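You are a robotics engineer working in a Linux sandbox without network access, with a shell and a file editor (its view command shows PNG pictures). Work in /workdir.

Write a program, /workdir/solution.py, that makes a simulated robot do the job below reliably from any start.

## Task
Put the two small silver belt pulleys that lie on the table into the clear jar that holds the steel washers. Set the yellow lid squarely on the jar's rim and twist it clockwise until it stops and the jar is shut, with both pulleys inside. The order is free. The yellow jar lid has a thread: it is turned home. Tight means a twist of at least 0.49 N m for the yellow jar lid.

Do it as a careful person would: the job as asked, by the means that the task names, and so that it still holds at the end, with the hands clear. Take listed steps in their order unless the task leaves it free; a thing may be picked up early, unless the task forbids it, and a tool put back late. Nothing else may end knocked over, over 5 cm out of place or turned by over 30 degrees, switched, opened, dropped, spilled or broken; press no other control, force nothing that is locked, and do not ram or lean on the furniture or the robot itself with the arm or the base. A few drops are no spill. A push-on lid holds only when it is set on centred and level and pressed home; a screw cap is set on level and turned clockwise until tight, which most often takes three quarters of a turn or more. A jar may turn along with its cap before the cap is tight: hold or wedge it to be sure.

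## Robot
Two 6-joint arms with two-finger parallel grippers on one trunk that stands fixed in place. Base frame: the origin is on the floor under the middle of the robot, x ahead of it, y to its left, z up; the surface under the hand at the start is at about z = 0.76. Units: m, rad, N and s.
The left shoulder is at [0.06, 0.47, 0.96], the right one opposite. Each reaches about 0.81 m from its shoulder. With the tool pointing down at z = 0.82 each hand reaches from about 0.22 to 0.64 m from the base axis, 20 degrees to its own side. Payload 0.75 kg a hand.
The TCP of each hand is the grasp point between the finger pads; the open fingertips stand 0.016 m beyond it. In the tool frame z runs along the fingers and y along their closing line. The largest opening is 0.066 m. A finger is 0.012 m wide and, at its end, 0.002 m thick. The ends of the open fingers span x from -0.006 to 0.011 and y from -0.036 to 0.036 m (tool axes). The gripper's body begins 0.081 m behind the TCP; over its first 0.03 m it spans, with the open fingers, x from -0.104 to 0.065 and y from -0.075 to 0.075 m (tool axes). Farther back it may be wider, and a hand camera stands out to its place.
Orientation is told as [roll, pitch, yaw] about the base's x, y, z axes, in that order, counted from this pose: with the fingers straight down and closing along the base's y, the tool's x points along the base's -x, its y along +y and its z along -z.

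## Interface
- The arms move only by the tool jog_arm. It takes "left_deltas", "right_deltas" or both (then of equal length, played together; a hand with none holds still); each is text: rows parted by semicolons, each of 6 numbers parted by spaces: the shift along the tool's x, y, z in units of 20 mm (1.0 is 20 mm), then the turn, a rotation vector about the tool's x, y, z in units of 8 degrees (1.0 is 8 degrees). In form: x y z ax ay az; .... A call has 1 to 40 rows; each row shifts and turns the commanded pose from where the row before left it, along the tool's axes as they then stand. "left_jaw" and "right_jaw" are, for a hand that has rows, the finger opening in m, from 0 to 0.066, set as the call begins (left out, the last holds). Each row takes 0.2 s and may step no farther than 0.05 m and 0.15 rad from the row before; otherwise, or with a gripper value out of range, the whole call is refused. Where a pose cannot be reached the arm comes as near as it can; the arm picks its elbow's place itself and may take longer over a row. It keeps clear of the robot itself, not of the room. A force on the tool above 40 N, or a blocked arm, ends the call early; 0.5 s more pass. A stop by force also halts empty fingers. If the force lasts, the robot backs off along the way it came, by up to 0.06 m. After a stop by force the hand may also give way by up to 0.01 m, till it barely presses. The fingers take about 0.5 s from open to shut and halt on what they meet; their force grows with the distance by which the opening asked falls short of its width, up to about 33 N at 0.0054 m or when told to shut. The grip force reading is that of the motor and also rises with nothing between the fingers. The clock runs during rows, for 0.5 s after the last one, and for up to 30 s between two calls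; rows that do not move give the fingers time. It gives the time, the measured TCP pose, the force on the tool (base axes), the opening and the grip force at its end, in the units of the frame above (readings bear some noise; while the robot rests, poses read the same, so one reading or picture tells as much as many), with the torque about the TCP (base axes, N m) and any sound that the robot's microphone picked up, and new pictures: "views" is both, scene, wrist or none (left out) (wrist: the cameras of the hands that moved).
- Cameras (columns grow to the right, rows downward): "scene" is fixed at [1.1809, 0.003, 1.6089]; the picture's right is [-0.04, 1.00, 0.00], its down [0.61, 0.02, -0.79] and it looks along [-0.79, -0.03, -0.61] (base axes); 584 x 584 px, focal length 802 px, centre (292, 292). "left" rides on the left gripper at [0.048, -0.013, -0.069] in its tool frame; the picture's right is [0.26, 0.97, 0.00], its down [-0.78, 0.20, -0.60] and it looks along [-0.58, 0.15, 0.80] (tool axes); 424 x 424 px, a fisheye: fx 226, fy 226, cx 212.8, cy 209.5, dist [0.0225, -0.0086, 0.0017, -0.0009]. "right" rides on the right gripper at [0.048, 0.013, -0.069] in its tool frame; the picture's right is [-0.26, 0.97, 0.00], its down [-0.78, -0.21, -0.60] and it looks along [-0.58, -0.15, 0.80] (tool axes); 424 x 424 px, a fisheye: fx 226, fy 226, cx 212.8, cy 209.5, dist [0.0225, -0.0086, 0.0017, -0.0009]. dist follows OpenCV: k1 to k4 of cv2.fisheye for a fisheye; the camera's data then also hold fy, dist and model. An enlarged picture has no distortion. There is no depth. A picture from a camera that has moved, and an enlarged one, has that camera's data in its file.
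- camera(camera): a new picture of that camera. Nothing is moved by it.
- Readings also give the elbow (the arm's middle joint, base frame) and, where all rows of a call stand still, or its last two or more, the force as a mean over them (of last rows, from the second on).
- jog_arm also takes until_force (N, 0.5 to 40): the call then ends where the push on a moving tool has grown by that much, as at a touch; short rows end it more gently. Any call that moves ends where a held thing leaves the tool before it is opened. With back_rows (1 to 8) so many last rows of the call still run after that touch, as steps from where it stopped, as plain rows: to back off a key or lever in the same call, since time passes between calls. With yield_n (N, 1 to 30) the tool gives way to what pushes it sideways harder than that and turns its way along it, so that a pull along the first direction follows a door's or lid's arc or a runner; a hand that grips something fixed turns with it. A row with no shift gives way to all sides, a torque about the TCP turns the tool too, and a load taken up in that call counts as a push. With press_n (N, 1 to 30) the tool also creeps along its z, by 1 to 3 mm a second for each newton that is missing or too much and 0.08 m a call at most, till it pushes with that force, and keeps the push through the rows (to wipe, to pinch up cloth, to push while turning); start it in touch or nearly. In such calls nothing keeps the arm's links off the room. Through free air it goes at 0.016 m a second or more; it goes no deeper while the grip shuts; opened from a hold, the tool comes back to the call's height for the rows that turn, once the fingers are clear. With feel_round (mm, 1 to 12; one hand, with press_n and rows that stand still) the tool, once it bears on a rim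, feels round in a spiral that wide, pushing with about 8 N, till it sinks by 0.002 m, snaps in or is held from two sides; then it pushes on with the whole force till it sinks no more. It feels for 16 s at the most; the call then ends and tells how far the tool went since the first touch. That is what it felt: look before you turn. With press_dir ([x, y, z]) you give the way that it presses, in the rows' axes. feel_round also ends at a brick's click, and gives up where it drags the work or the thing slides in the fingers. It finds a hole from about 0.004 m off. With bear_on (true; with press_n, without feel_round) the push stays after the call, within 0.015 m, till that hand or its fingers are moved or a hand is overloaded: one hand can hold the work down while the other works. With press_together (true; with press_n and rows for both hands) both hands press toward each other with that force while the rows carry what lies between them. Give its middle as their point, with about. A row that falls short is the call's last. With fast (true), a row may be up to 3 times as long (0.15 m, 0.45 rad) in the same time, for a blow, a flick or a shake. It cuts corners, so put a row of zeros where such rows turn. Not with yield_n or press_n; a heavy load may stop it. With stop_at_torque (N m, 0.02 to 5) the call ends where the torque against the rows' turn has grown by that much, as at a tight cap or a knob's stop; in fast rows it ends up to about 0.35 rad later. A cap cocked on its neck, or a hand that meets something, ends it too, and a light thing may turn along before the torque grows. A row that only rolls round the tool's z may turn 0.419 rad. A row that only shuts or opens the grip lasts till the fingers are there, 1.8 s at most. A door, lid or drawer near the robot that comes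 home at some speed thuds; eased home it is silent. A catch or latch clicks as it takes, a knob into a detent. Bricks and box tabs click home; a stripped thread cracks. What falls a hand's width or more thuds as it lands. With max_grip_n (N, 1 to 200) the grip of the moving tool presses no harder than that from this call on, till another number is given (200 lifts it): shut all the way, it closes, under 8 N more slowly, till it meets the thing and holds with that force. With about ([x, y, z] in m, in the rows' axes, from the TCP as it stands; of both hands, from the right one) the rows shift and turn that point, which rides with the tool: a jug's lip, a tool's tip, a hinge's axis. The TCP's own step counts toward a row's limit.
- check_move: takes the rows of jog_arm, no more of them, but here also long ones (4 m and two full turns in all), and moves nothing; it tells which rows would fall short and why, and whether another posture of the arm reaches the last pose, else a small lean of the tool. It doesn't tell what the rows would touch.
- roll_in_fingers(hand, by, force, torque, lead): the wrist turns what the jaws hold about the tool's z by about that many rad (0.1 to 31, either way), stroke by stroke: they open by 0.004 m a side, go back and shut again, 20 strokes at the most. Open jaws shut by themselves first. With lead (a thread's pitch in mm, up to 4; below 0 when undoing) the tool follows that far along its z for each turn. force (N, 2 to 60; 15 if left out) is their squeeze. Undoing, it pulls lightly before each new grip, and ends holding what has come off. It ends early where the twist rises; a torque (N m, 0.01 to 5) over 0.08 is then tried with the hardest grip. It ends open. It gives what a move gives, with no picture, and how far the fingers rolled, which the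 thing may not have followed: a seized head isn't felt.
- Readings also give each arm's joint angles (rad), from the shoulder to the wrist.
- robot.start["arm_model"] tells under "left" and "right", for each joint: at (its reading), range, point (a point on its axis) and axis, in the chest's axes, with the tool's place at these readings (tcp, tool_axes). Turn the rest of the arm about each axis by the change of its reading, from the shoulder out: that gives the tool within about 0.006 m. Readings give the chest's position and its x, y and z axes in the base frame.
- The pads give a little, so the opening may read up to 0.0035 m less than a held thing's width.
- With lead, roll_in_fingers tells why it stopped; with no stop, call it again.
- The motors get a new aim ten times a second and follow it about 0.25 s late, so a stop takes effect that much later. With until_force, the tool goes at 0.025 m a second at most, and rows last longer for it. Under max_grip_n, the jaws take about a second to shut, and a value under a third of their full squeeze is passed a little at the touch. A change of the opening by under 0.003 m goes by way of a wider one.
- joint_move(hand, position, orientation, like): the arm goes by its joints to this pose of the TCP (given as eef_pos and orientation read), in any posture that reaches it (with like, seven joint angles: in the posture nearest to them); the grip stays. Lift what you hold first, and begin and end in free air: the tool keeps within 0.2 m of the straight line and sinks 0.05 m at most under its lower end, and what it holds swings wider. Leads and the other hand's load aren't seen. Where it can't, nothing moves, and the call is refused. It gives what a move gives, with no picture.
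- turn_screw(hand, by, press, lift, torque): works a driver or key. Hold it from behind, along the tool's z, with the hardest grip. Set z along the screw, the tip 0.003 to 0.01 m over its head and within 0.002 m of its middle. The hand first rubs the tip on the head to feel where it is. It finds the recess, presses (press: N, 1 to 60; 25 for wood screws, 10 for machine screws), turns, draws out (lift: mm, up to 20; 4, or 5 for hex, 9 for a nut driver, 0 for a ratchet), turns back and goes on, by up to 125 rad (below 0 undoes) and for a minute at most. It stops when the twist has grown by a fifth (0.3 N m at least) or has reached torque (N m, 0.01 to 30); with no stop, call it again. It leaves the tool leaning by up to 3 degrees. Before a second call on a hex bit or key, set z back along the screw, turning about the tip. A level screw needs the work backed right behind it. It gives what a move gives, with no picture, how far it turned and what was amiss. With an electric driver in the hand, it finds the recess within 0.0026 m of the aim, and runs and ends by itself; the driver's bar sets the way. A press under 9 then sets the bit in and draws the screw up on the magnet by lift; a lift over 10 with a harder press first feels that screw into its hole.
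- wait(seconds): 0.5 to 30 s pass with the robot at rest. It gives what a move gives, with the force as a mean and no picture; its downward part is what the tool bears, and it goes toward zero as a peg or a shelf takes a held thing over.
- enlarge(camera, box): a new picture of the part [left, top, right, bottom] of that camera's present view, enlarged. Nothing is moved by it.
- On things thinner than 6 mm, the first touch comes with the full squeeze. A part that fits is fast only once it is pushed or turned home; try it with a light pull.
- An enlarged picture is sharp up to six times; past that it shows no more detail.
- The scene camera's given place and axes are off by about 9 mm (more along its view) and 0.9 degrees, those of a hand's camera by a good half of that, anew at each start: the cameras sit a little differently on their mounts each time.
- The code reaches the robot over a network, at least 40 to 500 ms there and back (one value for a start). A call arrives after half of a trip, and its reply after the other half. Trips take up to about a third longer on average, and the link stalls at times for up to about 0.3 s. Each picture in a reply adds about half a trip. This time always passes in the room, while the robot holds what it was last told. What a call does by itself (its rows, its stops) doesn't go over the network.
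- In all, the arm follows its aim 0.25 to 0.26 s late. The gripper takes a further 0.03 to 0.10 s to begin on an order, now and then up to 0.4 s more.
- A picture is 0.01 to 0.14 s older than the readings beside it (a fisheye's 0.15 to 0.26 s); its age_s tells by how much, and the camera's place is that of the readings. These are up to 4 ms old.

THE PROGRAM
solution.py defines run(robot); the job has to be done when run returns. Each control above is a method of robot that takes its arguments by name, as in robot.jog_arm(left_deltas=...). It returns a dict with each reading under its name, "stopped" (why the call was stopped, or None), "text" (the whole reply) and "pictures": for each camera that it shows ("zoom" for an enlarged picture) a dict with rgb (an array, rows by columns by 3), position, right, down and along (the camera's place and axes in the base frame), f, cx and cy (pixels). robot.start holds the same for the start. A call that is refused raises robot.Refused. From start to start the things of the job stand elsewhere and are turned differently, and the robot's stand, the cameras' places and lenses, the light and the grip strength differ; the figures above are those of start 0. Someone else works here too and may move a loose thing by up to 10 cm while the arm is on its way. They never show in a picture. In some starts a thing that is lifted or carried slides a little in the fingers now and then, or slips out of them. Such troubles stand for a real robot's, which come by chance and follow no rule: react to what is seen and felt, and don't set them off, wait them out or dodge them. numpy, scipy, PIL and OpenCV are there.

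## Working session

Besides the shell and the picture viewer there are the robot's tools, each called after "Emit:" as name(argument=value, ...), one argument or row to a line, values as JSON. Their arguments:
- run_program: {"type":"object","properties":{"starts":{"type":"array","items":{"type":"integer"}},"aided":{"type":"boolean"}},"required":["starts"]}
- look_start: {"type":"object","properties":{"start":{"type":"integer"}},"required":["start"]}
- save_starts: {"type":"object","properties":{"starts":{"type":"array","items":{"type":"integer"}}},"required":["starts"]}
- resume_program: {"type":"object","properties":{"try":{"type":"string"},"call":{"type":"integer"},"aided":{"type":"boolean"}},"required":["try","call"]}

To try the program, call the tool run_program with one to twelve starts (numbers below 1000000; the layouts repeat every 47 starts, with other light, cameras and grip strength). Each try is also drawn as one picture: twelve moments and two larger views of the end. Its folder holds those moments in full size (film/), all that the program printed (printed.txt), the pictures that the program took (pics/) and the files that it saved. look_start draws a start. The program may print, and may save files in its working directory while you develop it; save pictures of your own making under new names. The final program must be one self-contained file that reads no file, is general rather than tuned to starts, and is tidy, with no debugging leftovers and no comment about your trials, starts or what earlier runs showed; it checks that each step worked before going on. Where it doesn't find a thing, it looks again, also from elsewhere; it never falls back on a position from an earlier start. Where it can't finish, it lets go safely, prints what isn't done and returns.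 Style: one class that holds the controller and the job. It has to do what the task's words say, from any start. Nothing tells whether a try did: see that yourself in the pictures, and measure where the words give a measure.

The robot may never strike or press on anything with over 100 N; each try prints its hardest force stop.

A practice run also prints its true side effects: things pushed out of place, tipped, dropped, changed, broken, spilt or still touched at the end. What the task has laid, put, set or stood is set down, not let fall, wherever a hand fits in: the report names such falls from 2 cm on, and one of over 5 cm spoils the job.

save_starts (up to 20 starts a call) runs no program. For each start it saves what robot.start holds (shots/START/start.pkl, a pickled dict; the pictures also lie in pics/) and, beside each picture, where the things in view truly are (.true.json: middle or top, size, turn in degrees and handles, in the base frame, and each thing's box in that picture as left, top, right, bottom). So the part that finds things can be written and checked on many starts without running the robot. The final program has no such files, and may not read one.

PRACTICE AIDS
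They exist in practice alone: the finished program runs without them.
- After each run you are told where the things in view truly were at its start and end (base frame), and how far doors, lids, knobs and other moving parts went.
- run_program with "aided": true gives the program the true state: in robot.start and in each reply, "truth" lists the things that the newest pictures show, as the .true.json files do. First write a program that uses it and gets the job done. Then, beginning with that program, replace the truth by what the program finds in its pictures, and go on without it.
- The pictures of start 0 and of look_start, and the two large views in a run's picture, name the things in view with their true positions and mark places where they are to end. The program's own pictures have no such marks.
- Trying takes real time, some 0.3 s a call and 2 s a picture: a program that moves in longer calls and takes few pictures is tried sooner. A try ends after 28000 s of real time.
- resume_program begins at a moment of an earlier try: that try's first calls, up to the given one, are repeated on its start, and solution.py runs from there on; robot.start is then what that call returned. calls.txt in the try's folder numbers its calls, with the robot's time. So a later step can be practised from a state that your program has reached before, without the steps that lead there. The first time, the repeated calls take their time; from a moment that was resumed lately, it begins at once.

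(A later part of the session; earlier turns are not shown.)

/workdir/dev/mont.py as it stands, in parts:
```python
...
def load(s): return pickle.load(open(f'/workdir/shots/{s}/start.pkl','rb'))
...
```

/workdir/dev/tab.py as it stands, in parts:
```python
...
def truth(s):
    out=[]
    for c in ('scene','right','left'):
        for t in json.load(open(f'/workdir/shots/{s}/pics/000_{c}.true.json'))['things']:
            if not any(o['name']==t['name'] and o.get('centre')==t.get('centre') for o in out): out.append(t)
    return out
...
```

```bash
cd /workdir && cat runs/014_start1/trace.txt | cut -c1-220; cat dev/tab.py dev/mont.py dev/m2.py dev/t_start.py
```

```text
  0   0.0 > park left
  2   1.9 > park right
  4   4.1 > overview ['lid', 'jar', 'first pulley', 'second pulley']
      missing [] {'lid': array([ 0.3857, -0.1565,  0.76  ]), 'jar': array([ 0.3787, -0.0625,  0.76  ]), 'first pulley': array([0.4112, 0.2185, 0.76  ]), 'second pulley': array([0.2319, 0.1348, 0.76  ])}
  9   4.1 > stow first pulley
  9   4.1 > fetch left first pulley
  9   4.1 > engage left first pulley
  9   4.1 > park right
 10  10.2    mv l err [ 1.3 -2.3  1.5] [0.4125 0.2162 0.9965] z[-0.2 -0. ] F[-14.1, 11.1, -5.8] T[-0.16, -0.37, 0.01] o0.0659
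 11  10.2    see l lid fish  False [ 0.3857 -0.1565  0.76  ] rel [0. 0. 0.]
 11  10.2    see l lid fish MOVED False [ 0.3857 -0.1565  0.76  ] rel [0. 0. 0.]
 11  10.2    see l jar fish  True [ 0.3732 -0.0504  0.76  ] rel [-7.1 11.2 -9.1]
 12  10.2    see l first pulley zoom  True [0.4366 0.2141 0.76  ] rel [27.1 -1.   3.5]
 12  10.2    see l second pulley fish  False [0.2319 0.1348 0.76  ] rel [0. 0. 0.]
 12  10.2    see l second pulley fish  True [0.247  0.1465 0.76  ] rel [16.4 13.   0.1]
 13  13.8    mv l err [0.1 0.2 2.9] [0.4573 0.2452 0.9379] z[ 0.3 -0.1] F[1.1, -1.9, 6.9] T[0.13, 0.37, 0.1] o0.0659
 15  13.8    see l first pulley zoom  True [0.4295 0.2045 0.76  ] rel [-4.8 -4.8  3.2]
 15  13.8    see l second pulley fish  False [0.2457 0.1299 0.76  ] rel [0. 0. 0.]
 15  13.8    see l second pulley fish  False [0.2457 0.1299 0.76  ] rel [0. 0. 0.]
 15  13.8    see l second pulley fish MOVED False [0.2457 0.1299 0.76  ] rel [0. 0. 0.]
 15  13.8    see l second pulley fish  False [0.2457 0.1299 0.76  ] rel [0. 0. 0.]
 15  13.8    see l second pulley fish MOVED False [0.2457 0.1299 0.76  ] rel [0. 0. 0.]
 16  18.8    mv l err [ 0.4  0.3 -1.5] [0.4066 0.1722 0.9135] z[-0.1  0.2] F[-12.5, 11.9, -0.6] T[-0.09, 0.05, 0.03] o0.0659
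 18  18.8    see l first pulley zoom  True [0.4343 0.2024 0.76  ] rel [ 3.8 -0.1  0.3]
 18  18.8    see l second pulley fish  False [0.2528 0.1239 0.76  ] rel [0. 0. 0.]
 18  18.8    see l second pulley fish MOVED False [0.2528 0.1239 0.76  ] rel [0. 0. 0.]
      errors [  1.   0.  -2.  37. -34.  86.  -2.   2.   1.  10.  -4.  -8. -10.   7.   5.]
 19  22.4    mv l err [1.3 0.1 0.7] [0.4356 0.2025 0.9057] z[ 0.3 -0.3] F[-3.3, 0.9, 2.7] T[0.33, 0.2, 0.0] o0.0659
 21  22.4    see l first pulley zoom  True [0.4348 0.2021 0.76  ] rel [ 0.4 -0.2 -0.4]
 21  22.4    see l second pulley fish  False [0.2532 0.1234 0.76  ] rel [0. 0. 0.]
 21  22.4 > plan_grip left first pulley 0.04
      plan z [ 0.  0. -1.] x [-0.8136  0.5815  0.    ]
 21  22.4 > take left first pulley 0.04
 22  24.1    mv l err [0.9 0.4 0.9] [0.4357 0.2024 0.9059] z[ 0.3 -0.3] F[-3.6, 2.1, 2.0] T[0.1, -0.07, -0.04] o0.0402
 23  26.1    mv l err [-1.5  1.  -2. ] [0.4333 0.203  0.814 ] z[-0.2  0.2] F[3.2, -1.1, 6.0] T[0.15, 0.36, 0.08] o0.0402
 25  26.1    see l first pulley zoom  True [0.4356 0.202  0.76  ] rel [ 0.4 -0.4  0.1]
 26  27.7    mv l err [-1.7  0.8 -2.4] [0.4339 0.2028 0.8036] z[-0.3  0.3] F[-10.8, 8.0, 5.0] T[0.13, 0.33, 0.06] o0.0402
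 27  29.0    mv l err [-1.   1.1 -2.1] [0.4346 0.2031 0.8039] z[-0.3  0.3] F[3.3, -3.6, -7.5] T[0.07, 0.17, 0.11] o0.0402
 28  30.2    mv l err [ 1.4 -0.5 -0.3] [0.437  0.2015 0.8057] z[ 0.2 -0.1] F[6.8, -6.3, -6.8] T[0.28, 0.26, -0.02] o0.0402
 29  31.4    mv l err [-0.2 -0.1 -0.4] [0.4353 0.2019 0.8056] z[ 0.  -0.1] F[16.0, -10.1, -6.7] T[0.27, 0.2, -0.13] o0.0402
 30  33.1    mv l err [-1.3 -1.8  1.9] [0.4343 0.2002 0.7819] z[-0.2 -0. ] F[1.5, 0.7, 6.1] T[0.17, 0.36, 0.03] o0.0402
 31  34.3    mv l err [0.1 0.  0.2] [0.4357 0.202  0.7802] z[-0.2 -0. ] F[-0.4, 0.3, 5.5] T[0.14, 0.35, 0.12] o0.0402
       [0.436  0.2024 0.7798] z[-0.   0.2] F[-1.1, 0.1, 5.9] T[0.13, 0.35, 0.06] o0.0166
      TRUTH pulley [0.434, 0.207, 0.768] y-72 t0 | pulley [0.255, 0.121, 0.768] y-64 t0 | jar [0.402, -0.077, 0.808] y82 t0 | lid [0.41, -0.17, 0.775] y-90 t0 |
 34  39.2    mv l err [-1.   0.8 -1.6] [0.435  0.2032 0.9034] z[-0.2  0.4] F[-0.6, -0.3, -9.0] T[-0.2, -0.29, -0.05] o0.0166
 35  42.1    mv l err [-1.3 -0.2 -0.8] [ 0.3736 -0.0516  0.9042] z[ 10.4 -16.8] F[-11.9, 20.5, -2.5] T[0.01, 0.09, 0.03] o0.0166
 37  42.1    see l jar zoom  True [ 0.3984 -0.0834  0.7601] rel [7.7 0.6 0.7]
 37  42.1    see l lid fish  True [ 0.4029 -0.1763  0.76  ] rel [ 18.1 -20.3  -0. ]
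 37  42.1    see l second pulley fish  False [0.2545 0.1186 0.76  ] rel [0. 0. 0.]
 37  42.1    see l second pulley fish MOVED False [0.2545 0.1186 0.76  ] rel [0. 0. 0.]
 38  44.0    mv l err [-1.2 -0.2 -0.7] [ 0.3951 -0.08    0.9043] z[ 14.9 -24.3] F[-14.6, 20.7, 0.0] T[0.28, 0.04, 0.05] o0.0166
 40  44.0    see l jar zoom  False [ 0.3975 -0.0829  0.7602] rel [0. 0. 0.]
 40  44.0    see l jar zoom MOVED True [ 0.3956 -0.0808  0.7603] rel [-1.1  2.2  0.7]
 40  44.0    see l lid fish  True [ 0.4015 -0.1747  0.7599] rel [ 0.1 -0.1 -0.1]
 40  44.0    see l second pulley fish  False [0.2538 0.119  0.76  ] rel [0. 0. 0.]
 40  44.0    see l second pulley fish MOVED False [0.2538 0.119  0.76  ] rel [0. 0. 0.]
 41  45.9    mv l err [-1.4  2.1 -3.8] [ 0.3932 -0.0757  0.8837] z[ 14.6 -24.1] F[-1.4, -0.2, 5.4] T[0.37, 0.1, 0.03] o0.0166
 42  47.1    mv l err [-0.2  1.3 -3.1] [ 0.3944 -0.0765  0.8845] z[ 14.8 -24.3] F[-8.8, 14.6, 1.0] T[0.46, 0.15, -0.02] o0.0166
 43  48.4    mv l err [ 1.2 -0.6  0.9] [ 0.3958 -0.0784  0.8884] z[ 15.  -24.6] F[-12.3, 22.0, -1.4] T[-0.22, -0.27, 0.0] o0.0166
 44  50.2    mv l err [ 0.3 -0.9 -3. ] [ 0.3949 -0.0786  0.8645] z[ 14.8 -24.3] F[0.0, 1.8, 5.8] T[0.28, 0.28, 0.0] o0.0166
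 44  50.2 > let_go left 0.022
       [ 0.3948 -0.0803  0.8649] z[ 15.1 -24.7] F[5.8, -7.7, 6.4] T[0.29, 0.26, -0.01] o0.0215
      TRUTH pulley [0.401, -0.074, 0.783] y-112 t51 | pulley [0.255, 0.121, 0.768] y-64 t0 | jar [0.402, -0.077, 0.808] y82 t0 | lid [0.41, -0.17, 0.775] y-90 t0 |
 47  53.8    mv l err [ 0.6 -4.   4.9] [ 0.3954 -0.0843  0.9099] z[ 15.1 -24.8] F[3.0, -4.3, -8.0] T[-0.18, -0.2, 0.04] o0.0215
 47  53.8 > stow second pulley
 47  53.8 > fetch right second pulley
 47  53.8 > engage right second pulley
 47  53.8 > park left
 48  55.5    mv l err [-0.9 -1.3  7. ] [ 0.3945 -0.0856  0.952 ] z[ 15.3 -25.4] F[0.2, -0.5, -8.4] T[-0.24, -0.21, 0.03] o0.0215
 50  62.5    mv r err [-0.7  0.3 -3.2] [0.2373 0.0714 0.9918] z[ 4.5 13.6] F[-7.9, -25.5, -7.4] T[0.26, -0.26, -0.05] o0.0662
 51  62.5    see r jar fish  True [ 0.4008 -0.0793  0.7603] rel [3.3 5.6 3.1]
 52  62.5    see r second pulley zoom  True [0.2564 0.1202 0.76  ] rel [-3.5  0.3 -0.2]
 53  65.8    mv r err [-1.3 -0.5  0.8] [0.2062 0.0991 0.9358] z[ 4.5 14.1] F[-3.9, -18.1, -0.9] T[-0.37, 0.04, 0.06] o0.0662
 55  65.8    see r second pulley zoom  True [0.2568 0.1197 0.76  ] rel [-0.6 -0.6 -0.4]
 56  70.9    mv r err [ 2.   1.9 -0.7] [0.2873 0.0808 0.9143] z[ 4.8 14.3] F[-3.0, -3.8, 3.0] T[-0.33, 0.04, 0.01] o0.0662
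 58  70.9    see r second pulley zoom  True [0.257  0.1199 0.76  ] rel [-0.4  0.3  0.1]
      errors [ -1.   2.   1. -37.   7.  10.  -2.  -0.  -1.   4.   0.   0.  -1.   7.   1.]
 59  74.1    mv r err [ 0.6 -0.9  0.7] [0.249  0.0932 0.9057] z[ 4.9 13.9] F[0.8, 0.3, 3.9] T[-0.07, 0.0, 0.03] o0.0662
 61  74.1    see r second pulley zoom  True [0.2568 0.12   0.76  ] rel [ 0.1  0.  -0.1]
 61  74.1 > plan_grip right second pulley 0.04
      plan z [-0.2871  0.5751 -0.766 ] x [ 0.3422 -0.6854 -0.6428]
 61  74.1 > take right second pulley 0.04
 62  79.0    mv r err [ 0.6 -0.7 -1.9] [0.2606 0.113  0.9031] z[-16.3  32.8] F[1.7, 3.9, 4.3] T[-0.19, -0.07, 0.15] o0.0400
 63  81.1    mv r err [0.9 1.6 2.7] [0.2609 0.1153 0.8193] z[-16.5  33. ] F[2.8, 4.1, 5.4] T[-0.25, 0.13, 0.26] o0.0400
 65  81.1    see r second pulley zoom  True [0.2565 0.1195 0.76  ] rel [-0.6 -0.4 -0.1]
 66  82.9    mv r err [1.1 1.1 0.5] [0.2608 0.1143 0.8071] z[-16.5  33.1] F[3.0, 5.0, 3.4] T[-0.23, 0.16, 0.26] o0.0400
 67  84.2    mv r err [ 2.  -1.3 -2.6] [0.2616 0.1119 0.8039] z[-16.1  32.6] F[9.4, 15.3, -7.2] T[0.04, 0.03, -0.04] o0.0400
 68  85.4    mv r err [ 0.6 -1.3 -2.4] [0.2603 0.1119 0.8042] z[-16.2  32.6] F[9.4, 17.5, -7.9] T[0.01, -0.06, 0.04] o0.0400
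 69  86.6    mv r err [-0.6  0.4  1.7] [0.2591 0.1136 0.8083] z[-16.5  33. ] F[-1.0, -3.2, -8.5] T[0.1, -0.28, -0.1] o0.0400
 70  88.2    mv r err [0.4 2.2 5.2] [0.2601 0.1154 0.7858] z[-16.3  33.5] F[-4.8, -8.2, 4.9] T[-0.17, 0.15, 0.29] o0.0400
 71  89.5    mv r err [0.5 0.5 1.9] [0.2601 0.1136 0.7825] z[-16.3  33.1] F[-6.2, -8.3, 5.4] T[0.11, -0.31, -0.2] o0.0400
 72  90.7    mv r err [0.  0.5 1.1] [0.2597 0.1136 0.7817] z[-16.4  33.1] F[-2.4, -2.7, 5.2] T[-0.06, -0.1, 0.06] o0.0400
       [0.2597 0.1136 0.7814] z[-16.3  33.2] F[2.3, 5.6, 3.2] T[-0.21, 0.06, 0.25] o0.0170
      TRUTH pulley [0.401, -0.074, 0.783] y-112 t51 | pulley [0.256, 0.121, 0.768] y-64 t0 | jar [0.402, -0.077, 0.808] y82 t0 | lid [0.41, -0.17, 0.775] y-90 t0 |
 75  95.7    mv r err [ 0.3 -0.6  1.3] [0.26   0.113  0.9063] z[-16.5  33.4] F[-1.8, -2.0, -8.9] T[0.27, -0.07, -0.24] o0.0170
 76 100.1    mv r err [-3.7 -3.9 -5.8] [ 0.3964 -0.0836  0.8992] z[-1.2 -0.7] F[-0.3, -0.3, -6.2] T[0.36, -0.15, 0.0] o0.0170
 78 100.1    see r jar zoom  True [ 0.4009 -0.0809  0.7603] rel [ 1.6 -1.7  0.2]
 78 100.1    see r lid fish  True [ 0.4074 -0.1739  0.76  ] rel [ 0.3  0.6 -0.1]
 79 101.8    mv r err [-0.  -0.2 -2.4] [ 0.4037 -0.0785  0.9026] z[-0.1 -0.2] F[-14.5, -16.0, -1.9] T[-0.05, 0.14, -0.01] o0.0170
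 81 101.8    see r jar zoom  True [ 0.4013 -0.0808  0.7602] rel [ 0.  -0.2 -0.1]
 81 101.8    see r lid fish  True [ 0.4077 -0.1737  0.76  ] rel [ 0.   0.2 -0. ]
 82 103.6    mv r err [-0.9  0.3  0.6] [ 0.403  -0.078   0.8883] z[-0.3  0. ] F[0.8, 1.5, 5.2] T[-0.32, 0.1, -0.02] o0.0170
 83 105.5    mv r err [-1.  -0.5 -4.9] [ 0.403  -0.0788  0.8628] z[-0.1 -0. ] F[5.6, 7.5, 3.7] T[-0.19, 0.33, 0.02] o0.0170
 83 105.5 > let_go right 0.022
       [ 0.4027 -0.0799  0.8626] z[-0.2 -0.3] F[-3.4, -5.1, 0.9] T[0.17, -0.04, -0.04] o0.0215
      TRUTH pulley [0.401, -0.073, 0.783] y-112 t56 | pulley [0.391, -0.088, 0.786] y-149 t19 | jar [0.402, -0.077, 0.808] y82 t0 | lid [0.41, -0.17, 0.775] y-90 t0 |
 86 109.0    mv r err [ 1.1  0.8 -1. ] [ 0.4038 -0.0791  0.904 ] z[-0.  -0.4] F[-0.8, -2.1, -8.7] T[0.33, -0.13, 0.0] o0.0215
 86 109.0 > cap
 86 109.0 > fetch right lid [ 0.4014 -0.0808  0.8322]
 86 109.0 > engage right lid
 86 109.0 > park left
      errors [ -3.   2.  10. -36.   2.  12.  -2.   2.   2.   4.   0.  -0.  -1.   9.   2.]
 87 110.8    mv r err [-0.6  0.7 -0.3] [ 0.4071 -0.1731  0.9047] z[0.1 0.1] F[15.2, 13.1, -0.3] T[-0.3, 0.24, 0.01] o0.0215
 89 110.8    see r lid zoom  True [ 0.4077 -0.1738  0.7599] rel [ 0.  -0.1 -0.2]
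 89 110.8    see r jar fish  True [ 0.4015 -0.0807  0.7602] rel [-0.1  0.  -0.1]
 89 110.8 > plan_grip right lid 0.066 [ 0.4014 -0.0808  0.8322]
      plan z [ 0.0386  0.0781 -0.9962] x [-0.4411 -0.8932 -0.0872]
 89 110.8 > take right lid 0.066
 90 113.3    mv r err [-0.7  0.6 -0.3] [ 0.407  -0.1735  0.9047] z[2.4 4.6] F[10.8, 9.2, -1.8] T[-0.19, 0.07, 0.04] o0.0660
 91 115.4    mv r err [-0.5 -0.3  2.4] [ 0.4072 -0.1744  0.8237] z[2.2 4.4] F[3.3, 1.6, 6.0] T[-0.29, 0.22, 0.13] o0.0660
 93 115.4    see r lid zoom  True [ 0.408  -0.1738  0.7599] rel [ 0.  -0.2 -0.2]
 93 115.4    see r jar fish  True [ 0.4016 -0.0807  0.7603] rel [-0.2  0.1  0.1]
 94 117.2    mv r err [-0.   0.3 -1.5] [ 0.4079 -0.174   0.8098] z[2.2 4.4] F[2.9, 2.8, 5.1] T[-0.28, 0.23, 0.07] o0.0660
 95 118.9    mv r err [0.6 0.8 0.3] [ 0.4086 -0.1734  0.7856] z[2.1 4.5] F[2.5, 3.6, 5.9] T[-0.31, 0.23, 0.08] o0.0660
 96 120.1    mv r err [-1.2 -2.1 -2.2] [ 0.4068 -0.1764  0.7831] z[2.1 4.5] F[10.8, 9.8, -5.7] T[-0.04, 0.22, -0.01] o0.0660
 97 121.3    mv r err [-1.3 -1.3  0.6] [ 0.4066 -0.1756  0.7859] z[2.2 4.4] F[-3.0, -2.5, -8.5] T[0.3, -0.24, -0.04] o0.0660
 98 122.6    mv r err [-0.3  0.7  1.7] [ 0.4077 -0.1736  0.787 ] z[2.4 4.6] F[-9.2, -7.4, 2.3] T[-0.06, 0.15, -0.09] o0.0660
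       [ 0.4089 -0.1725  0.7885] z[2.5 4.7] F[-4.1, -5.4, 3.1] T[0.01, 0.03, -0.01] o0.0507
      TRUTH pulley [0.401, -0.073, 0.783] y-112 t56 | pulley [0.391, -0.088, 0.786] y-149 t19 | jar [0.402, -0.077, 0.808] y82 t0 | lid [0.41, -0.169, 0.776] y-90 t0 |
101 127.2    mv r err [-0.8 -0.7  0.6] [ 0.4081 -0.1731  0.9056] z[2.8 4.9] F[-1.0, -1.3, -9.1] T[0.27, -0.22, 0.0] o0.0507
102 129.2    mv r err [-0.1  1.5  1.4] [ 0.4191 -0.0435  0.9064] z[2.6 4.6] F[-16.4, -20.9, -3.8] T[0.19, -0.31, 0.0] o0.0507
104 129.2    see r jar zoom  True [ 0.4015 -0.0807  0.7603] rel [-0.  -0.2 -0.1]
105 131.5    mv r err [-0.5  1.1 -2. ] [ 0.4018 -0.0783  0.8989] z[2.5 4.7] F[10.3, 12.9, -3.2] T[0.18, -0.15, -0.03] o0.0507
106 132.7    mv r err [-0.6  0.8  1.1] [ 0.4017 -0.0786  0.891 ] z[2.5 4.7] F[2.2, 3.2, 6.1] T[-0.18, 0.31, -0.01] o0.0507
107 133.9    mv r err [-0.3 -0.4 -0.5] [ 0.402  -0.0799  0.8894] z[2.4 4.6] F[3.0, 4.0, 5.5] T[-0.21, 0.28, 0.04] o0.0507
108 135.2    mv r err [2.  1.1 1.5] [ 0.4043 -0.0783  0.8914] z[3.  5.1] F[-1.2, -0.4, 1.9] T[-0.35, 0.16, 0.02] o0.0507
109 136.4    mv r err [-3.3 -2.6 -6.1] [ 0.399  -0.0821  0.8838] z[2.2 4.2] F[9.1, 9.4, 5.1] T[-0.19, 0.23, -0.05] o0.0507
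111 138.2    mv r err [1.8 1.1 6.5] [ 0.404  -0.0783  0.8834] z[3.1 5.3] F[-2.0, -2.5, 5.7] T[-0.23, 0.28, -0.04] o0.0507
112 140.2    mv r err [0.  1.2 2.7] [ 0.4023 -0.0782  0.8616] z[2.8 5.1] F[3.0, 3.3, 6.0] T[-0.36, 0.16, 0.05] o0.0507
112 140.2 > let_go right 0.066
       [ 0.4021 -0.0782  0.8614] z[2.7 5.1] F[-0.2, 1.8, 0.6] T[-0.22, 0.08, 0.04] o0.0661
      TRUTH pulley [0.402, -0.072, 0.783] y-113 t56 | pulley [0.392, -0.088, 0.784] y-147 t1 | jar [0.403, -0.075, 0.808] y81 t0 | lid [0.403, -0.075, 0.847] y-90 t0 |
115 144.7    mv r err [-0.4 -1.1 -1.1] [ 0.4016 -0.0793  0.9039] z[2.2 4.6] F[-2.4, -1.7, -8.5] T[0.32, -0.19, -0.02] o0.0661
115 144.7 > engage right jar
115 144.7 > park left
      errors [ -3.   3.   8. -35.   1.  14.  -2.   2.   2.   4.   0.  -0.  -1.   9.   2.]
116 146.4    mv r err [-0.  -0.7 -0.5] [ 0.4015 -0.0814  0.9145] z[ 0.1 -0.2] F[-12.3, -14.9, -2.5] T[0.29, -0.07, 0.02] o0.0661
118 146.4    see r jar zoom  True [ 0.402  -0.0799  0.7603] rel [0.8 1.6 0.1]
118 146.4 > take right jar 0.066
119 152.6    mv r err [0.5 0.6 0.5] [ 0.4026 -0.0792  0.9055] z[0.1 0.1] F[1.8, 1.4, 4.4] T[-0.13, 0.2, -0.02] o0.0661
120 153.8    mv r err [1.4 2.1 3.3] [ 0.4035 -0.0778  0.8946] z[0.2 0.4] F[4.1, 3.8, 5.6] T[-0.23, 0.29, -0.05] o0.0661
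122 153.8    see r jar zoom  True [ 0.4022 -0.0798  0.7603] rel [ 0.3  0.3 -0. ]
123 155.7    mv r err [0.2 1.  1.2] [ 0.4024 -0.0787  0.8824] z[0.2 0.3] F[2.3, 4.2, 6.5] T[-0.26, 0.25, -0.02] o0.0661
124 157.3    mv r err [ 0.6 -0.7  1.1] [ 0.4028 -0.0805  0.8564] z[-0.1 -0. ] F[2.9, 4.2, 5.4] T[-0.26, 0.28, 0.01] o0.0661
125 158.5    mv r err [-0.1 -1.3 -0.7] [ 0.4022 -0.0811  0.8546] z[-0.2 -0.1] F[4.2, 4.5, 5.4] T[-0.23, 0.21, 0.06] o0.0661
126 159.7    mv r err [ 1.2  1.1 -0.2] [ 0.4034 -0.0786  0.8551] z[0.3 0.1] F[-14.6, -16.5, -0.4] T[0.2, 0.0, 0.01] o0.0661
127 160.9    mv r err [ 1.4 -2.2 -1.1] [ 0.4036 -0.082   0.8541] z[-0.  -0.2] F[15.1, 17.4, -4.0] T[0.1, -0.21, -0.01] o0.0661
       [ 0.4031 -0.0828  0.8545] z[-0.2 -0.1] F[10.0, 11.3, -0.3] T[0.14, -0.09, -0.03] o0.0514
      TRUTH pulley [0.403, -0.073, 0.783] y-113 t54 | jar [0.403, -0.077, 0.809] y81 t2 | lid [0.404, -0.078, 0.848] y-91 t2 |
130 164.6    mv r err [0.8 2.9 8.5] [ 0.404  -0.0799  0.853 ] z[0.1 0.8] F[5.3, 6.6, 16.0] T[-0.54, 0.23, -0.04] o0.0515
      TRUTH pulley [0.403, -0.072, 0.783] y-114 t55 | jar [0.403, -0.076, 0.808] y80 t1 | lid [0.404, -0.076, 0.848] y-91 t1 |
132 166.0 turn 20 [ 0.4054 -0.0792  0.8532] z[0.4 1.1] F[2.2, 3.7, 13.1] T[-0.35, 0.15, 0.11] o0.0515
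133 167.2 turn 40 [ 0.4057 -0.0795  0.853 ] z[0.6 1. ] F[5.5, 5.9, 13.6] T[-0.31, 0.08, 0.06] o0.0515
      TRUTH jar [0.405, -0.074, 0.808] y70 t1 | lid [0.406, -0.075, 0.848] y-131 t2 |
135 168.7 turn 60 [ 0.4056 -0.08    0.8531] z[0.5 0.9] F[6.8, 7.3, 14.0] T[-0.32, 0.14, 0.07] o0.0515
136 169.9 turn 80 [ 0.4059 -0.0804  0.8529] z[0.6 0.8] F[-3.0, -3.0, 10.8] T[0.06, -0.11, 0.06] o0.0515
      TRUTH jar [0.406, -0.074, 0.808] y65 t2 | lid [0.406, -0.075, 0.847] y-172 t2 |
138 171.3 turn 100 [ 0.4062 -0.0806  0.8525] z[0.7 0.7] F[3.7, 2.9, 12.2] T[-0.03, -0.06, 0.05] o0.0515
139 172.5 turn 120 [ 0.4065 -0.0811  0.8523] z[0.5 0.8] F[-4.7, -8.4, 8.7] T[0.14, -0.15, 0.02] o0.0515
      TRUTH jar [0.408, -0.075, 0.808] y58 t2 | lid [0.407, -0.076, 0.847] y148 t2 |
141 173.9 turn 140 [ 0.4063 -0.0813  0.8522] z[0.5 0.8] F[-5.0, -6.8, 9.1] T[0.17, -0.14, 0.08] o0.0514
142 175.2 turn 160 [ 0.4063 -0.0815  0.8519] z[0.5 0.7] F[-4.6, -6.1, 10.1] T[0.17, -0.05, 0.06] o0.0514
      TRUTH jar [0.408, -0.076, 0.808] y53 t1 | lid [0.407, -0.077, 0.846] y108 t1 |
144 176.6 turn 180 [ 0.4064 -0.0822  0.8518] z[0.4 0.6] F[-4.3, -6.6, 8.9] T[0.23, -0.11, 0.06] o0.0514
145 177.8 turn 200 [ 0.4064 -0.0824  0.8515] z[0.2 0.5] F[6.3, 5.2, 12.9] T[-0.3, 0.45, 0.09] o0.0514
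      TRUTH jar [0.408, -0.078, 0.808] y46 t1 | lid [0.408, -0.078, 0.846] y68 t1 |
147 179.4 turn 220 [ 0.4065 -0.0827  0.8509] z[0.3 0.5] F[3.1, 1.1, 10.8] T[-0.06, 0.16, 0.05] o0.0514
148 180.7 turn 240 [ 0.406  -0.0827  0.8506] z[0.2 0.5] F[4.5, 3.0, 12.0] T[-0.11, 0.28, 0.07] o0.0514
      TRUTH jar [0.407, -0.078, 0.808] y40 t0 | lid [0.407, -0.078, 0.845] y28 t0 |
150 182.1 turn 260 [ 0.406  -0.0823  0.8504] z[0.4 0.4] F[7.2, 5.5, 12.4] T[-0.25, 0.32, 0.07] o0.0514
151 183.3 turn 280 [ 0.4059 -0.0824  0.8503] z[0.3 0.4] F[-2.1, -3.1, 7.5] T[0.03, 0.03, 0.08] o0.0514
      TRUTH jar [0.407, -0.078, 0.808] y39 t0 | lid [0.407, -0.078, 0.845] y-12 t0 |
153 184.7 turn 300 [ 0.4061 -0.0819  0.8502] z[0.3 0.4] F[-2.9, -4.9, 9.1] T[-0.13, 0.21, 0.08] o0.0514
154 185.9 turn 320 [ 0.4063 -0.0816  0.8501] z[0.4 0.5] F[4.1, 2.1, 8.9] T[-0.15, 0.13, 0.07] o0.0514
      TRUTH jar [0.407, -0.077, 0.808] y2 t0 | lid [0.407, -0.078, 0.845] y-52 t0 |
156 187.4    mv r err [-0.4 -0.4 -0.4] [ 0.4059 -0.082   0.8502] z[0.3 0.4] F[-5.4, -6.6, 2.2] T[0.37, -0.3, -0.05] o0.0514
156 187.4 > let_go right 0.066
       [ 0.4045 -0.0837  0.8488] z[-0.1 -0.1] F[-8.7, -9.7, 1.6] T[0.27, -0.23, -0.02] o0.0661
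      TRUTH pulley [0.41, -0.077, 0.783] y167 t56 | pulley [0.392, -0.071, 0.784] y135 t1 | jar [0.407, -0.078, 0.808] y3 t0 | lid [0.407, -0.078, 0.845] y-52 t0 |
159 191.2    mv r err [-1.3 -1.1  1.9] [ 0.4032 -0.0848  0.9069] z[-0.5 -0.2] F[-2.8, -2.5, -8.3] T[0.36, -0.16, -0.04] o0.0661
import pickle,json,numpy as np,glob
from mont import load
def truth(s):
    out=[]
    for c in ('scene','right','left'):
        for t in json.load(open(f'/workdir/shots/{s}/pics/000_{c}.true.json'))['things']:
            if not any(o['name']==t['name'] and o.get('centre')==t.get('centre') for o in out): out.append(t)
    return out
if __name__=='__main__':
  names={}
  for s in range(60):
    d=load(s); T=truth(s)
    g=lambda n:[(t['centre'],t['tilt']) for t in T if t['name']==n]
    print(s,'J',g('washer jar'),'L',g('yellow jar lid'),'P',[p[0] for p in g('belt pulley')],len(g('steel washer')),'cam',d['pictures']['scene']['position'].round(2),round(d['pictures']['scene']['f']))
    for t in T: names.setdefault(t['name'],[]).append(tuple(t.get('size',[])))
  for n,v in names.items(): print(n,len(v),set(v))
import pickle,sys,numpy as np,cv2
def load(s): return pickle.load(open(f'/workdir/shots/{s}/start.pkl','rb'))
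if __name__=='__main__':
    cam=sys.argv[1]; ss=[int(a) for a in sys.argv[3:]]
    ims=[]
    for s in ss:
        im=load(s)['pictures'][cam]['rgb'].copy()
        if cam=='scene': im=im[250:].copy()
        cv2.putText(im,str(s),(5,20),0,0.7,(0,255,0),2); ims.append(im)
    n=3 if cam=='scene' else 4
    while len(ims)%n: ims.append(ims[0]*0)
    cv2.imwrite(sys.argv[2],np.vstack([np.hstack(ims[i:i+n]) for i in range(0,len(ims),n)])[...,::-1])
import sys,cv2,numpy as np,os
def mont(files,out='/workdir/dev/m.png',n=3,S=584):
    ims=[]
    for f in files:
        im=cv2.imread(f) if isinstance(f,str) else f
        im=cv2.resize(im,(S,S),interpolation=cv2.INTER_CUBIC if im.shape[0]<S else cv2.INTER_AREA)
        if isinstance(f,str): cv2.putText(im,os.path.basename(f),(5,18),0,0.55,(0,255,0),1)
        ims.append(im)
    while len(ims)%n: ims.append(ims[0]*0)
    cv2.imwrite(out,np.vstack([np.hstack(ims[i:i+n]) for i in range(0,len(ims),n)]))
if __name__=='__main__': mont(sys.argv[3:],n=int(sys.argv[1]),S=int(sys.argv[2]))
import sys,time,numpy as np,cv2
from job import *
from mont import load
from tab import truth
np.set_printoptions(precision=1,suppress=True,linewidth=200)
class Fake:
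    def __init__(s,d): s.start=d; s.n=0
    def camera(s,camera): return s.start
    def enlarge(s,camera,box):
        p=dict(s.start['pictures'][camera]); k=3; s.n+=1
        p['rgb']=cv2.resize(p['rgb'][box[1]:box[3],box[0]:box[2]],None,fx=k,fy=k,interpolation=cv2.INTER_CUBIC); p['f']*=k; p['cx']=(p['cx']-box[0])*k; p['cy']=(p['cy']-box[1])*k
        return {'pictures':{'zoom':p}}
ms=[]
for s in range(60):
    f=Fake(load(s)); j=JarJob(f); t=time.time(); miss=j.overview(['lid','jar',*PULLEYS]); T=truth(s); e=[]
    for n in j.standing:
        c=[t['centre'] for t in T if t['name']=={'lid':'yellow jar lid','jar':'washer jar'}.get(n,'belt pulley')]
        e.append(apart(c,j.value(n)).min()*1000 if c else -1)
    t=time.time()-t
    if len(sys.argv)>1:
        for h in HANDS: j.fit_mount(h,[f.start['pictures'][h]]); ms.append(j.value(h)[9:]*1000)
    if miss or max(e)>35 or f.n>4: print(s,miss,np.array(e),f.n,round(t,1))
if ms: ms=np.array(ms); print((ms[:,0]==0).sum(),ms.mean(0),ms.std(0),np.abs(ms).max(0))
```

```bash
cd /workdir/dev && cat > lay.py <<'E'
import numpy as np
from tab import truth
from mont import load
for s in range(47):
    T=truth(s); d=load(s)
    sh={h:np.array(d['arm_model'][h]['point'][1])+d['chest position'] for h in ('left','right')}
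    o=[]
    for n,k in (('washer jar','J'),('yellow jar lid','L'),('belt pulley','P')):
        for t in T:
            if t['name']==n:
                c=np.array(t['centre']); o.append('%s(%.2f,%.2f|%.2f %.2f)'%(k,c[0],c[1],*[np.linalg.norm((c-sh[h])[:2]) for h in sh]))
    print(s,*o)
print(sh)
print([ (t['name'],t['size']) for t in truth(0)])
E
python3 lay.py
```

```text
0 J(0.48,-0.13|0.73 0.54) L(0.41,-0.17|0.73 0.46) P(0.39,0.10|0.50 0.66) P(0.32,-0.07|0.60 0.47)
1 J(0.40,-0.08|0.65 0.52) L(0.41,-0.17|0.73 0.46) P(0.43,0.21|0.46 0.77) P(0.26,0.12|0.40 0.62)
2 J(0.47,0.02|0.60 0.64) L(0.41,-0.07|0.64 0.53) P(0.34,0.10|0.46 0.64) P(0.40,0.12|0.49 0.68)
3 J(0.50,0.44|0.44 1.01) L(0.62,0.52|0.56 1.14) P(0.43,0.70|0.44 1.23) P(0.54,0.62|0.50 1.19)
4 J(0.51,0.50|0.45 1.07) P(0.53,0.73|0.54 1.29) P(0.51,0.58|0.46 1.14)
5 J(0.50,-0.04|0.67 0.62) L(0.51,-0.17|0.78 0.54) P(0.43,0.20|0.46 0.76) P(0.35,-0.01|0.56 0.54)
6 J(0.34,0.00|0.54 0.55) L(0.46,-0.17|0.75 0.50) P(0.50,0.19|0.52 0.79) P(0.43,0.04|0.57 0.63)
7 J(0.52,-0.65|1.21 0.49) P(0.56,-0.52|1.10 0.50) P(0.63,-0.49|1.11 0.57)
8 J(0.66,0.52|0.60 1.15) P(0.47,0.72|0.48 1.26) P(0.40,0.69|0.40 1.21)
9 J(0.36,-0.09|0.63 0.48) L(0.41,-0.17|0.73 0.46) P(0.38,0.04|0.54 0.60) P(0.43,0.06|0.55 0.65)
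10 J(0.33,-0.04|0.58 0.50) L(0.41,-0.17|0.73 0.46) P(0.33,0.14|0.42 0.67) P(0.35,0.18|0.41 0.72)
11 J(0.48,0.72|0.49 1.27) P(0.35,0.77|0.41 1.27) P(0.51,0.60|0.47 1.16)
12 J(0.47,-0.08|0.69 0.57) L(0.46,-0.17|0.75 0.50) P(0.54,0.19|0.56 0.82) P(0.36,0.17|0.42 0.71)
13 J(0.40,0.04|0.55 0.61) L(0.46,-0.12|0.71 0.53) P(0.42,0.17|0.47 0.73) P(0.31,0.13|0.42 0.65)
14 J(0.61,0.40|0.55 1.03) P(0.46,0.71|0.46 1.24) P(0.57,0.45|0.51 1.05)
15 J(0.39,-0.08|0.64 0.51) L(0.41,-0.17|0.73 0.46) P(0.46,0.10|0.54 0.70) P(0.38,0.03|0.55 0.59)
16 J(0.38,0.04|0.53 0.60) L(0.51,-0.17|0.78 0.54) P(0.45,0.05|0.58 0.65) P(0.47,0.16|0.51 0.76)
17 J(0.44,-0.02|0.62 0.59) L(0.41,-0.17|0.73 0.46) P(0.47,0.14|0.52 0.74) P(0.30,-0.07|0.59 0.47)
18 J(0.46,0.01|0.61 0.62) L(0.41,-0.17|0.73 0.46) P(0.32,0.14|0.42 0.66) P(0.40,0.08|0.52 0.64)
19 J(0.54,0.45|0.48 1.04) P(0.53,0.66|0.51 1.22) P(0.38,0.72|0.40 1.23)
20 J(0.42,-0.01|0.60 0.58) L(0.41,-0.17|0.73 0.46) P(0.45,0.13|0.52 0.72) P(0.28,0.10|0.43 0.61)
21 J(0.52,0.64|0.49 1.20) P(0.40,0.72|0.42 1.24) P(0.51,0.43|0.45 1.01)
22 J(0.42,-0.53|1.06 0.37) P(0.62,-0.50|1.12 0.56) P(0.64,-0.37|1.02 0.59)
23 J(0.36,0.02|0.54 0.57) L(0.51,-0.17|0.78 0.54) P(0.44,-0.04|0.63 0.58) P(0.50,0.01|0.64 0.65)
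24 J(0.30,0.19|0.37 0.70) P(0.37,0.45|0.31 0.97) P(0.41,0.43|0.36 0.96)
25 J(0.49,0.46|0.43 1.02) P(0.48,0.74|0.50 1.28) P(0.37,0.66|0.36 1.17)
26 J(0.33,0.06|0.49 0.59) L(0.46,-0.12|0.71 0.53) P(0.47,0.00|0.62 0.62) P(0.39,0.08|0.51 0.64)
27 J(0.52,-0.04|0.68 0.63) L(0.51,-0.17|0.78 0.54) P(0.47,0.20|0.50 0.78) P(0.47,0.11|0.54 0.71)
28 J(0.39,-0.06|0.63 0.53) L(0.41,-0.17|0.73 0.46) P(0.45,0.20|0.47 0.78) P(0.31,0.04|0.49 0.57)
29 J(0.38,-0.08|0.64 0.50) L(0.41,-0.17|0.73 0.46) P(0.41,0.15|0.47 0.71) P(0.32,0.14|0.42 0.66)
30 J(0.37,-0.09|0.64 0.49) L(0.51,-0.17|0.78 0.54) P(0.50,-0.04|0.67 0.62) P(0.52,0.17|0.55 0.78)
31 J(0.42,0.14|0.49 0.71) L(0.41,-0.12|0.69 0.50) P(0.46,-0.01|0.62 0.61) P(0.27,0.01|0.51 0.52)
32 J(0.54,0.63|0.51 1.20) P(0.58,0.68|0.56 1.26) P(0.32,0.60|0.29 1.10)
33 J(0.45,0.51|0.39 1.06) L(0.62,0.52|0.56 1.14) P(0.31,0.73|0.36 1.23) P(0.49,0.63|0.46 1.18)
34 J(0.46,-0.01|0.62 0.61) L(0.41,-0.17|0.73 0.46) P(0.50,0.08|0.59 0.70) P(0.42,0.14|0.49 0.71)
35 J(0.47,-0.75|1.29 0.50) P(0.54,-0.70|1.26 0.53) P(0.50,-0.51|1.07 0.44)
36 J(0.33,-0.01|0.55 0.54) L(0.41,-0.17|0.73 0.46) P(0.41,-0.02|0.60 0.57) P(0.31,0.16|0.40 0.68)
37 J(0.39,0.03|0.55 0.60) L(0.51,-0.17|0.78 0.54) P(0.45,0.20|0.47 0.77) P(0.52,0.17|0.55 0.79)
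38 J(0.41,0.02|0.57 0.60) L(0.41,-0.12|0.69 0.50) P(0.34,0.11|0.46 0.64) P(0.25,0.08|0.44 0.58)
39 J(0.39,-0.03|0.60 0.55) L(0.51,-0.17|0.78 0.54) P(0.48,0.20|0.50 0.79) P(0.45,0.11|0.53 0.70)
40 J(0.48,-0.08|0.69 0.57) L(0.41,-0.17|0.73 0.46) P(0.34,0.10|0.47 0.63) P(0.25,-0.03|0.53 0.48)
41 J(0.33,-0.08|0.61 0.48) L(0.46,-0.12|0.71 0.53) P(0.37,0.09|0.49 0.63) P(0.46,0.12|0.53 0.71)
42 J(0.36,0.07|0.50 0.62) L(0.46,-0.12|0.71 0.53) P(0.46,0.04|0.58 0.65) P(0.44,0.22|0.46 0.79)
43 J(0.36,-0.03|0.59 0.54) L(0.51,-0.17|0.78 0.54) P(0.52,0.11|0.59 0.74) P(0.42,-0.02|0.61 0.57)
44 J(0.37,0.06|0.52 0.61) L(0.46,-0.12|0.71 0.53) P(0.50,0.17|0.53 0.77) P(0.51,0.07|0.60 0.70)
45 J(0.49,0.52|0.43 1.08) P(0.57,0.69|0.55 1.27) P(0.39,0.55|0.34 1.07)
46 J(0.48,-0.01|0.64 0.63) L(0.56,-0.12|0.77 0.61) P(0.43,0.16|0.48 0.73) P(0.41,0.20|0.44 0.76)
{'left': array([0.06  , 0.4701, 0.96  ]), 'right': array([ 0.06  , -0.4699,  0.96  ])}
[('belt pulley', [0.018, 0.018, 0.016]), ('washer jar', [0.058, 0.058, 0.096]), ('belt pulley', [0.018, 0.018, 0.016]), ('yellow jar lid', [0.053, 0.053, 0.03]), ('steel washer', [0.038, 0.038, 0.003]), ('steel washer', [0.038, 0.038, 0.003]), ('steel washer', [0.038, 0.038, 0.003]), ('steel washer', [0.038, 0.038, 0.003]), ('eraser', [0.062, 0.022, 0.012]), ('yellow sticky flag', [0.059, 0.021, 0.0]), ('yellow sticky flag', [0.056, 0.021, 0.0])]
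```

```bash
cd /workdir/dev && python3 mont.py scene m.png 0 2 3 7 15 24 25 31 35; ls ../runs/012_start3 ../runs/012_start3/pics | head -60; cat base3.py | head -150
```

```text
../runs/012_start3:
calls.txt
film
film.png
log.pkl
pics
printed.txt
solution.py

../runs/012_start3/pics:
000_left.json
000_left.png
000_right.json
000_right.png
000_scene.json
000_scene.png
002_right.json
002_right.png
003_zoom.json
003_zoom.png
004_zoom.json
004_zoom.png
005_zoom.json
005_zoom.png
006_right.json
006_right.png
008_zoom.json
008_zoom.png
009_zoom.json
009_zoom.png
010_zoom.json
010_zoom.png
011_right.json
011_right.png
012_zoom.json
012_zoom.png
013_zoom.json
013_zoom.png
014_zoom.json
014_zoom.png
SH={'left':np.array([0.06,0.47,0.96]),'right':np.array([0.06,-0.47,0.96])}
def Rz(a): return Rot.from_rotvec([0,0,a]).as_matrix()
def Ry(a): return Rot.from_rotvec([0,a,0]).as_matrix()
def radial(h,p,tilt=0,spin=0):
    a=np.arctan2(p[1]-SH[h][1],p[0]-SH[h][0]); return Rz(a)@Ry(-tilt)@R0@Rz(spin)
class D(C):
    def __init__(s,robot):
        super().__init__(robot); s.off={h:np.zeros(6) for h in s.K}; s.aim=dict(s.cmd)
    def jm(s,h,p,R,**k):
        super().jm(h,p,R,**k); s.off[h]=np.zeros(6); s.aim[h]=(s.pos(h),s.rot(h))
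    def mv(s,h,p,R=None,step=0.02,ang=0.1,still=0,meas=False,**k):
        K=s.K[h]; p0,Ra=(s.pos(h),s.rot(h)) if meas else s.aim[h]; p=np.array(p,float)
        if R is None: R=s.aim[h][1]
        rv=Rot.from_matrix(Ra.T@R).as_rotvec(); n=int(max(1,np.ceil(np.linalg.norm(p-p0)/step),np.ceil(np.linalg.norm(rv)/ang)))
        q=K.ik(p0,Ra,s.q(h)); held=s.q(h); rows=[]; off=s.off[h].copy()
        for i in range(1,n+1):
            pi=p0+(p-p0)*i/n; q=K.ik(pi,Ra@Rot.from_rotvec(rv*i/n).as_matrix(),q)
            r=np.linalg.norm((pi-SH[h])[:2])
            hi=np.array([.003,-.002,.002,.003,.004,.003]); lo=np.array([-.003,-(.006+.077*r),-.015,-.003,-.004,-.003])
            up=q>held+0.001; dn=q<held-0.001
            off=np.where(up,hi,np.where(dn,lo,off)); held=np.where(up|dn,q,held)
            rows+=s.rows(h,*K.fk(q+off),step=0.049,ang=0.149)
        s.off[h]=off; s.aim[h]=(p,R)
        rows+=[np.zeros(6)]*still
        while len(rows)>40: s.jog(h,rows[:40]); rows=rows[40:]
        o=s.jog(h,rows,**k); s.show(h,'mv err %s'%np.round((s.pos(h)-p)*1000,1)); s.extra(o); return o
    def extra(s,o):
        t=[l for l in o['text'].split('\n') if not l.startswith(('time','left_','right_','chest')) and 'joints allow' not in l]
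        if t: print('    ##',t)
    def tr(s,names=('yellow jar lid','washer jar','belt pulley')):
        o=s.call('camera',camera='scene'); T={}
        for t in o['truth']:
            if t['name'] in names: T.setdefault(t['name'],[]).append(t); print('      ',t['name'],t['centre'],'yaw',t['yaw'],'tilt',t['tilt'])
        return T
```

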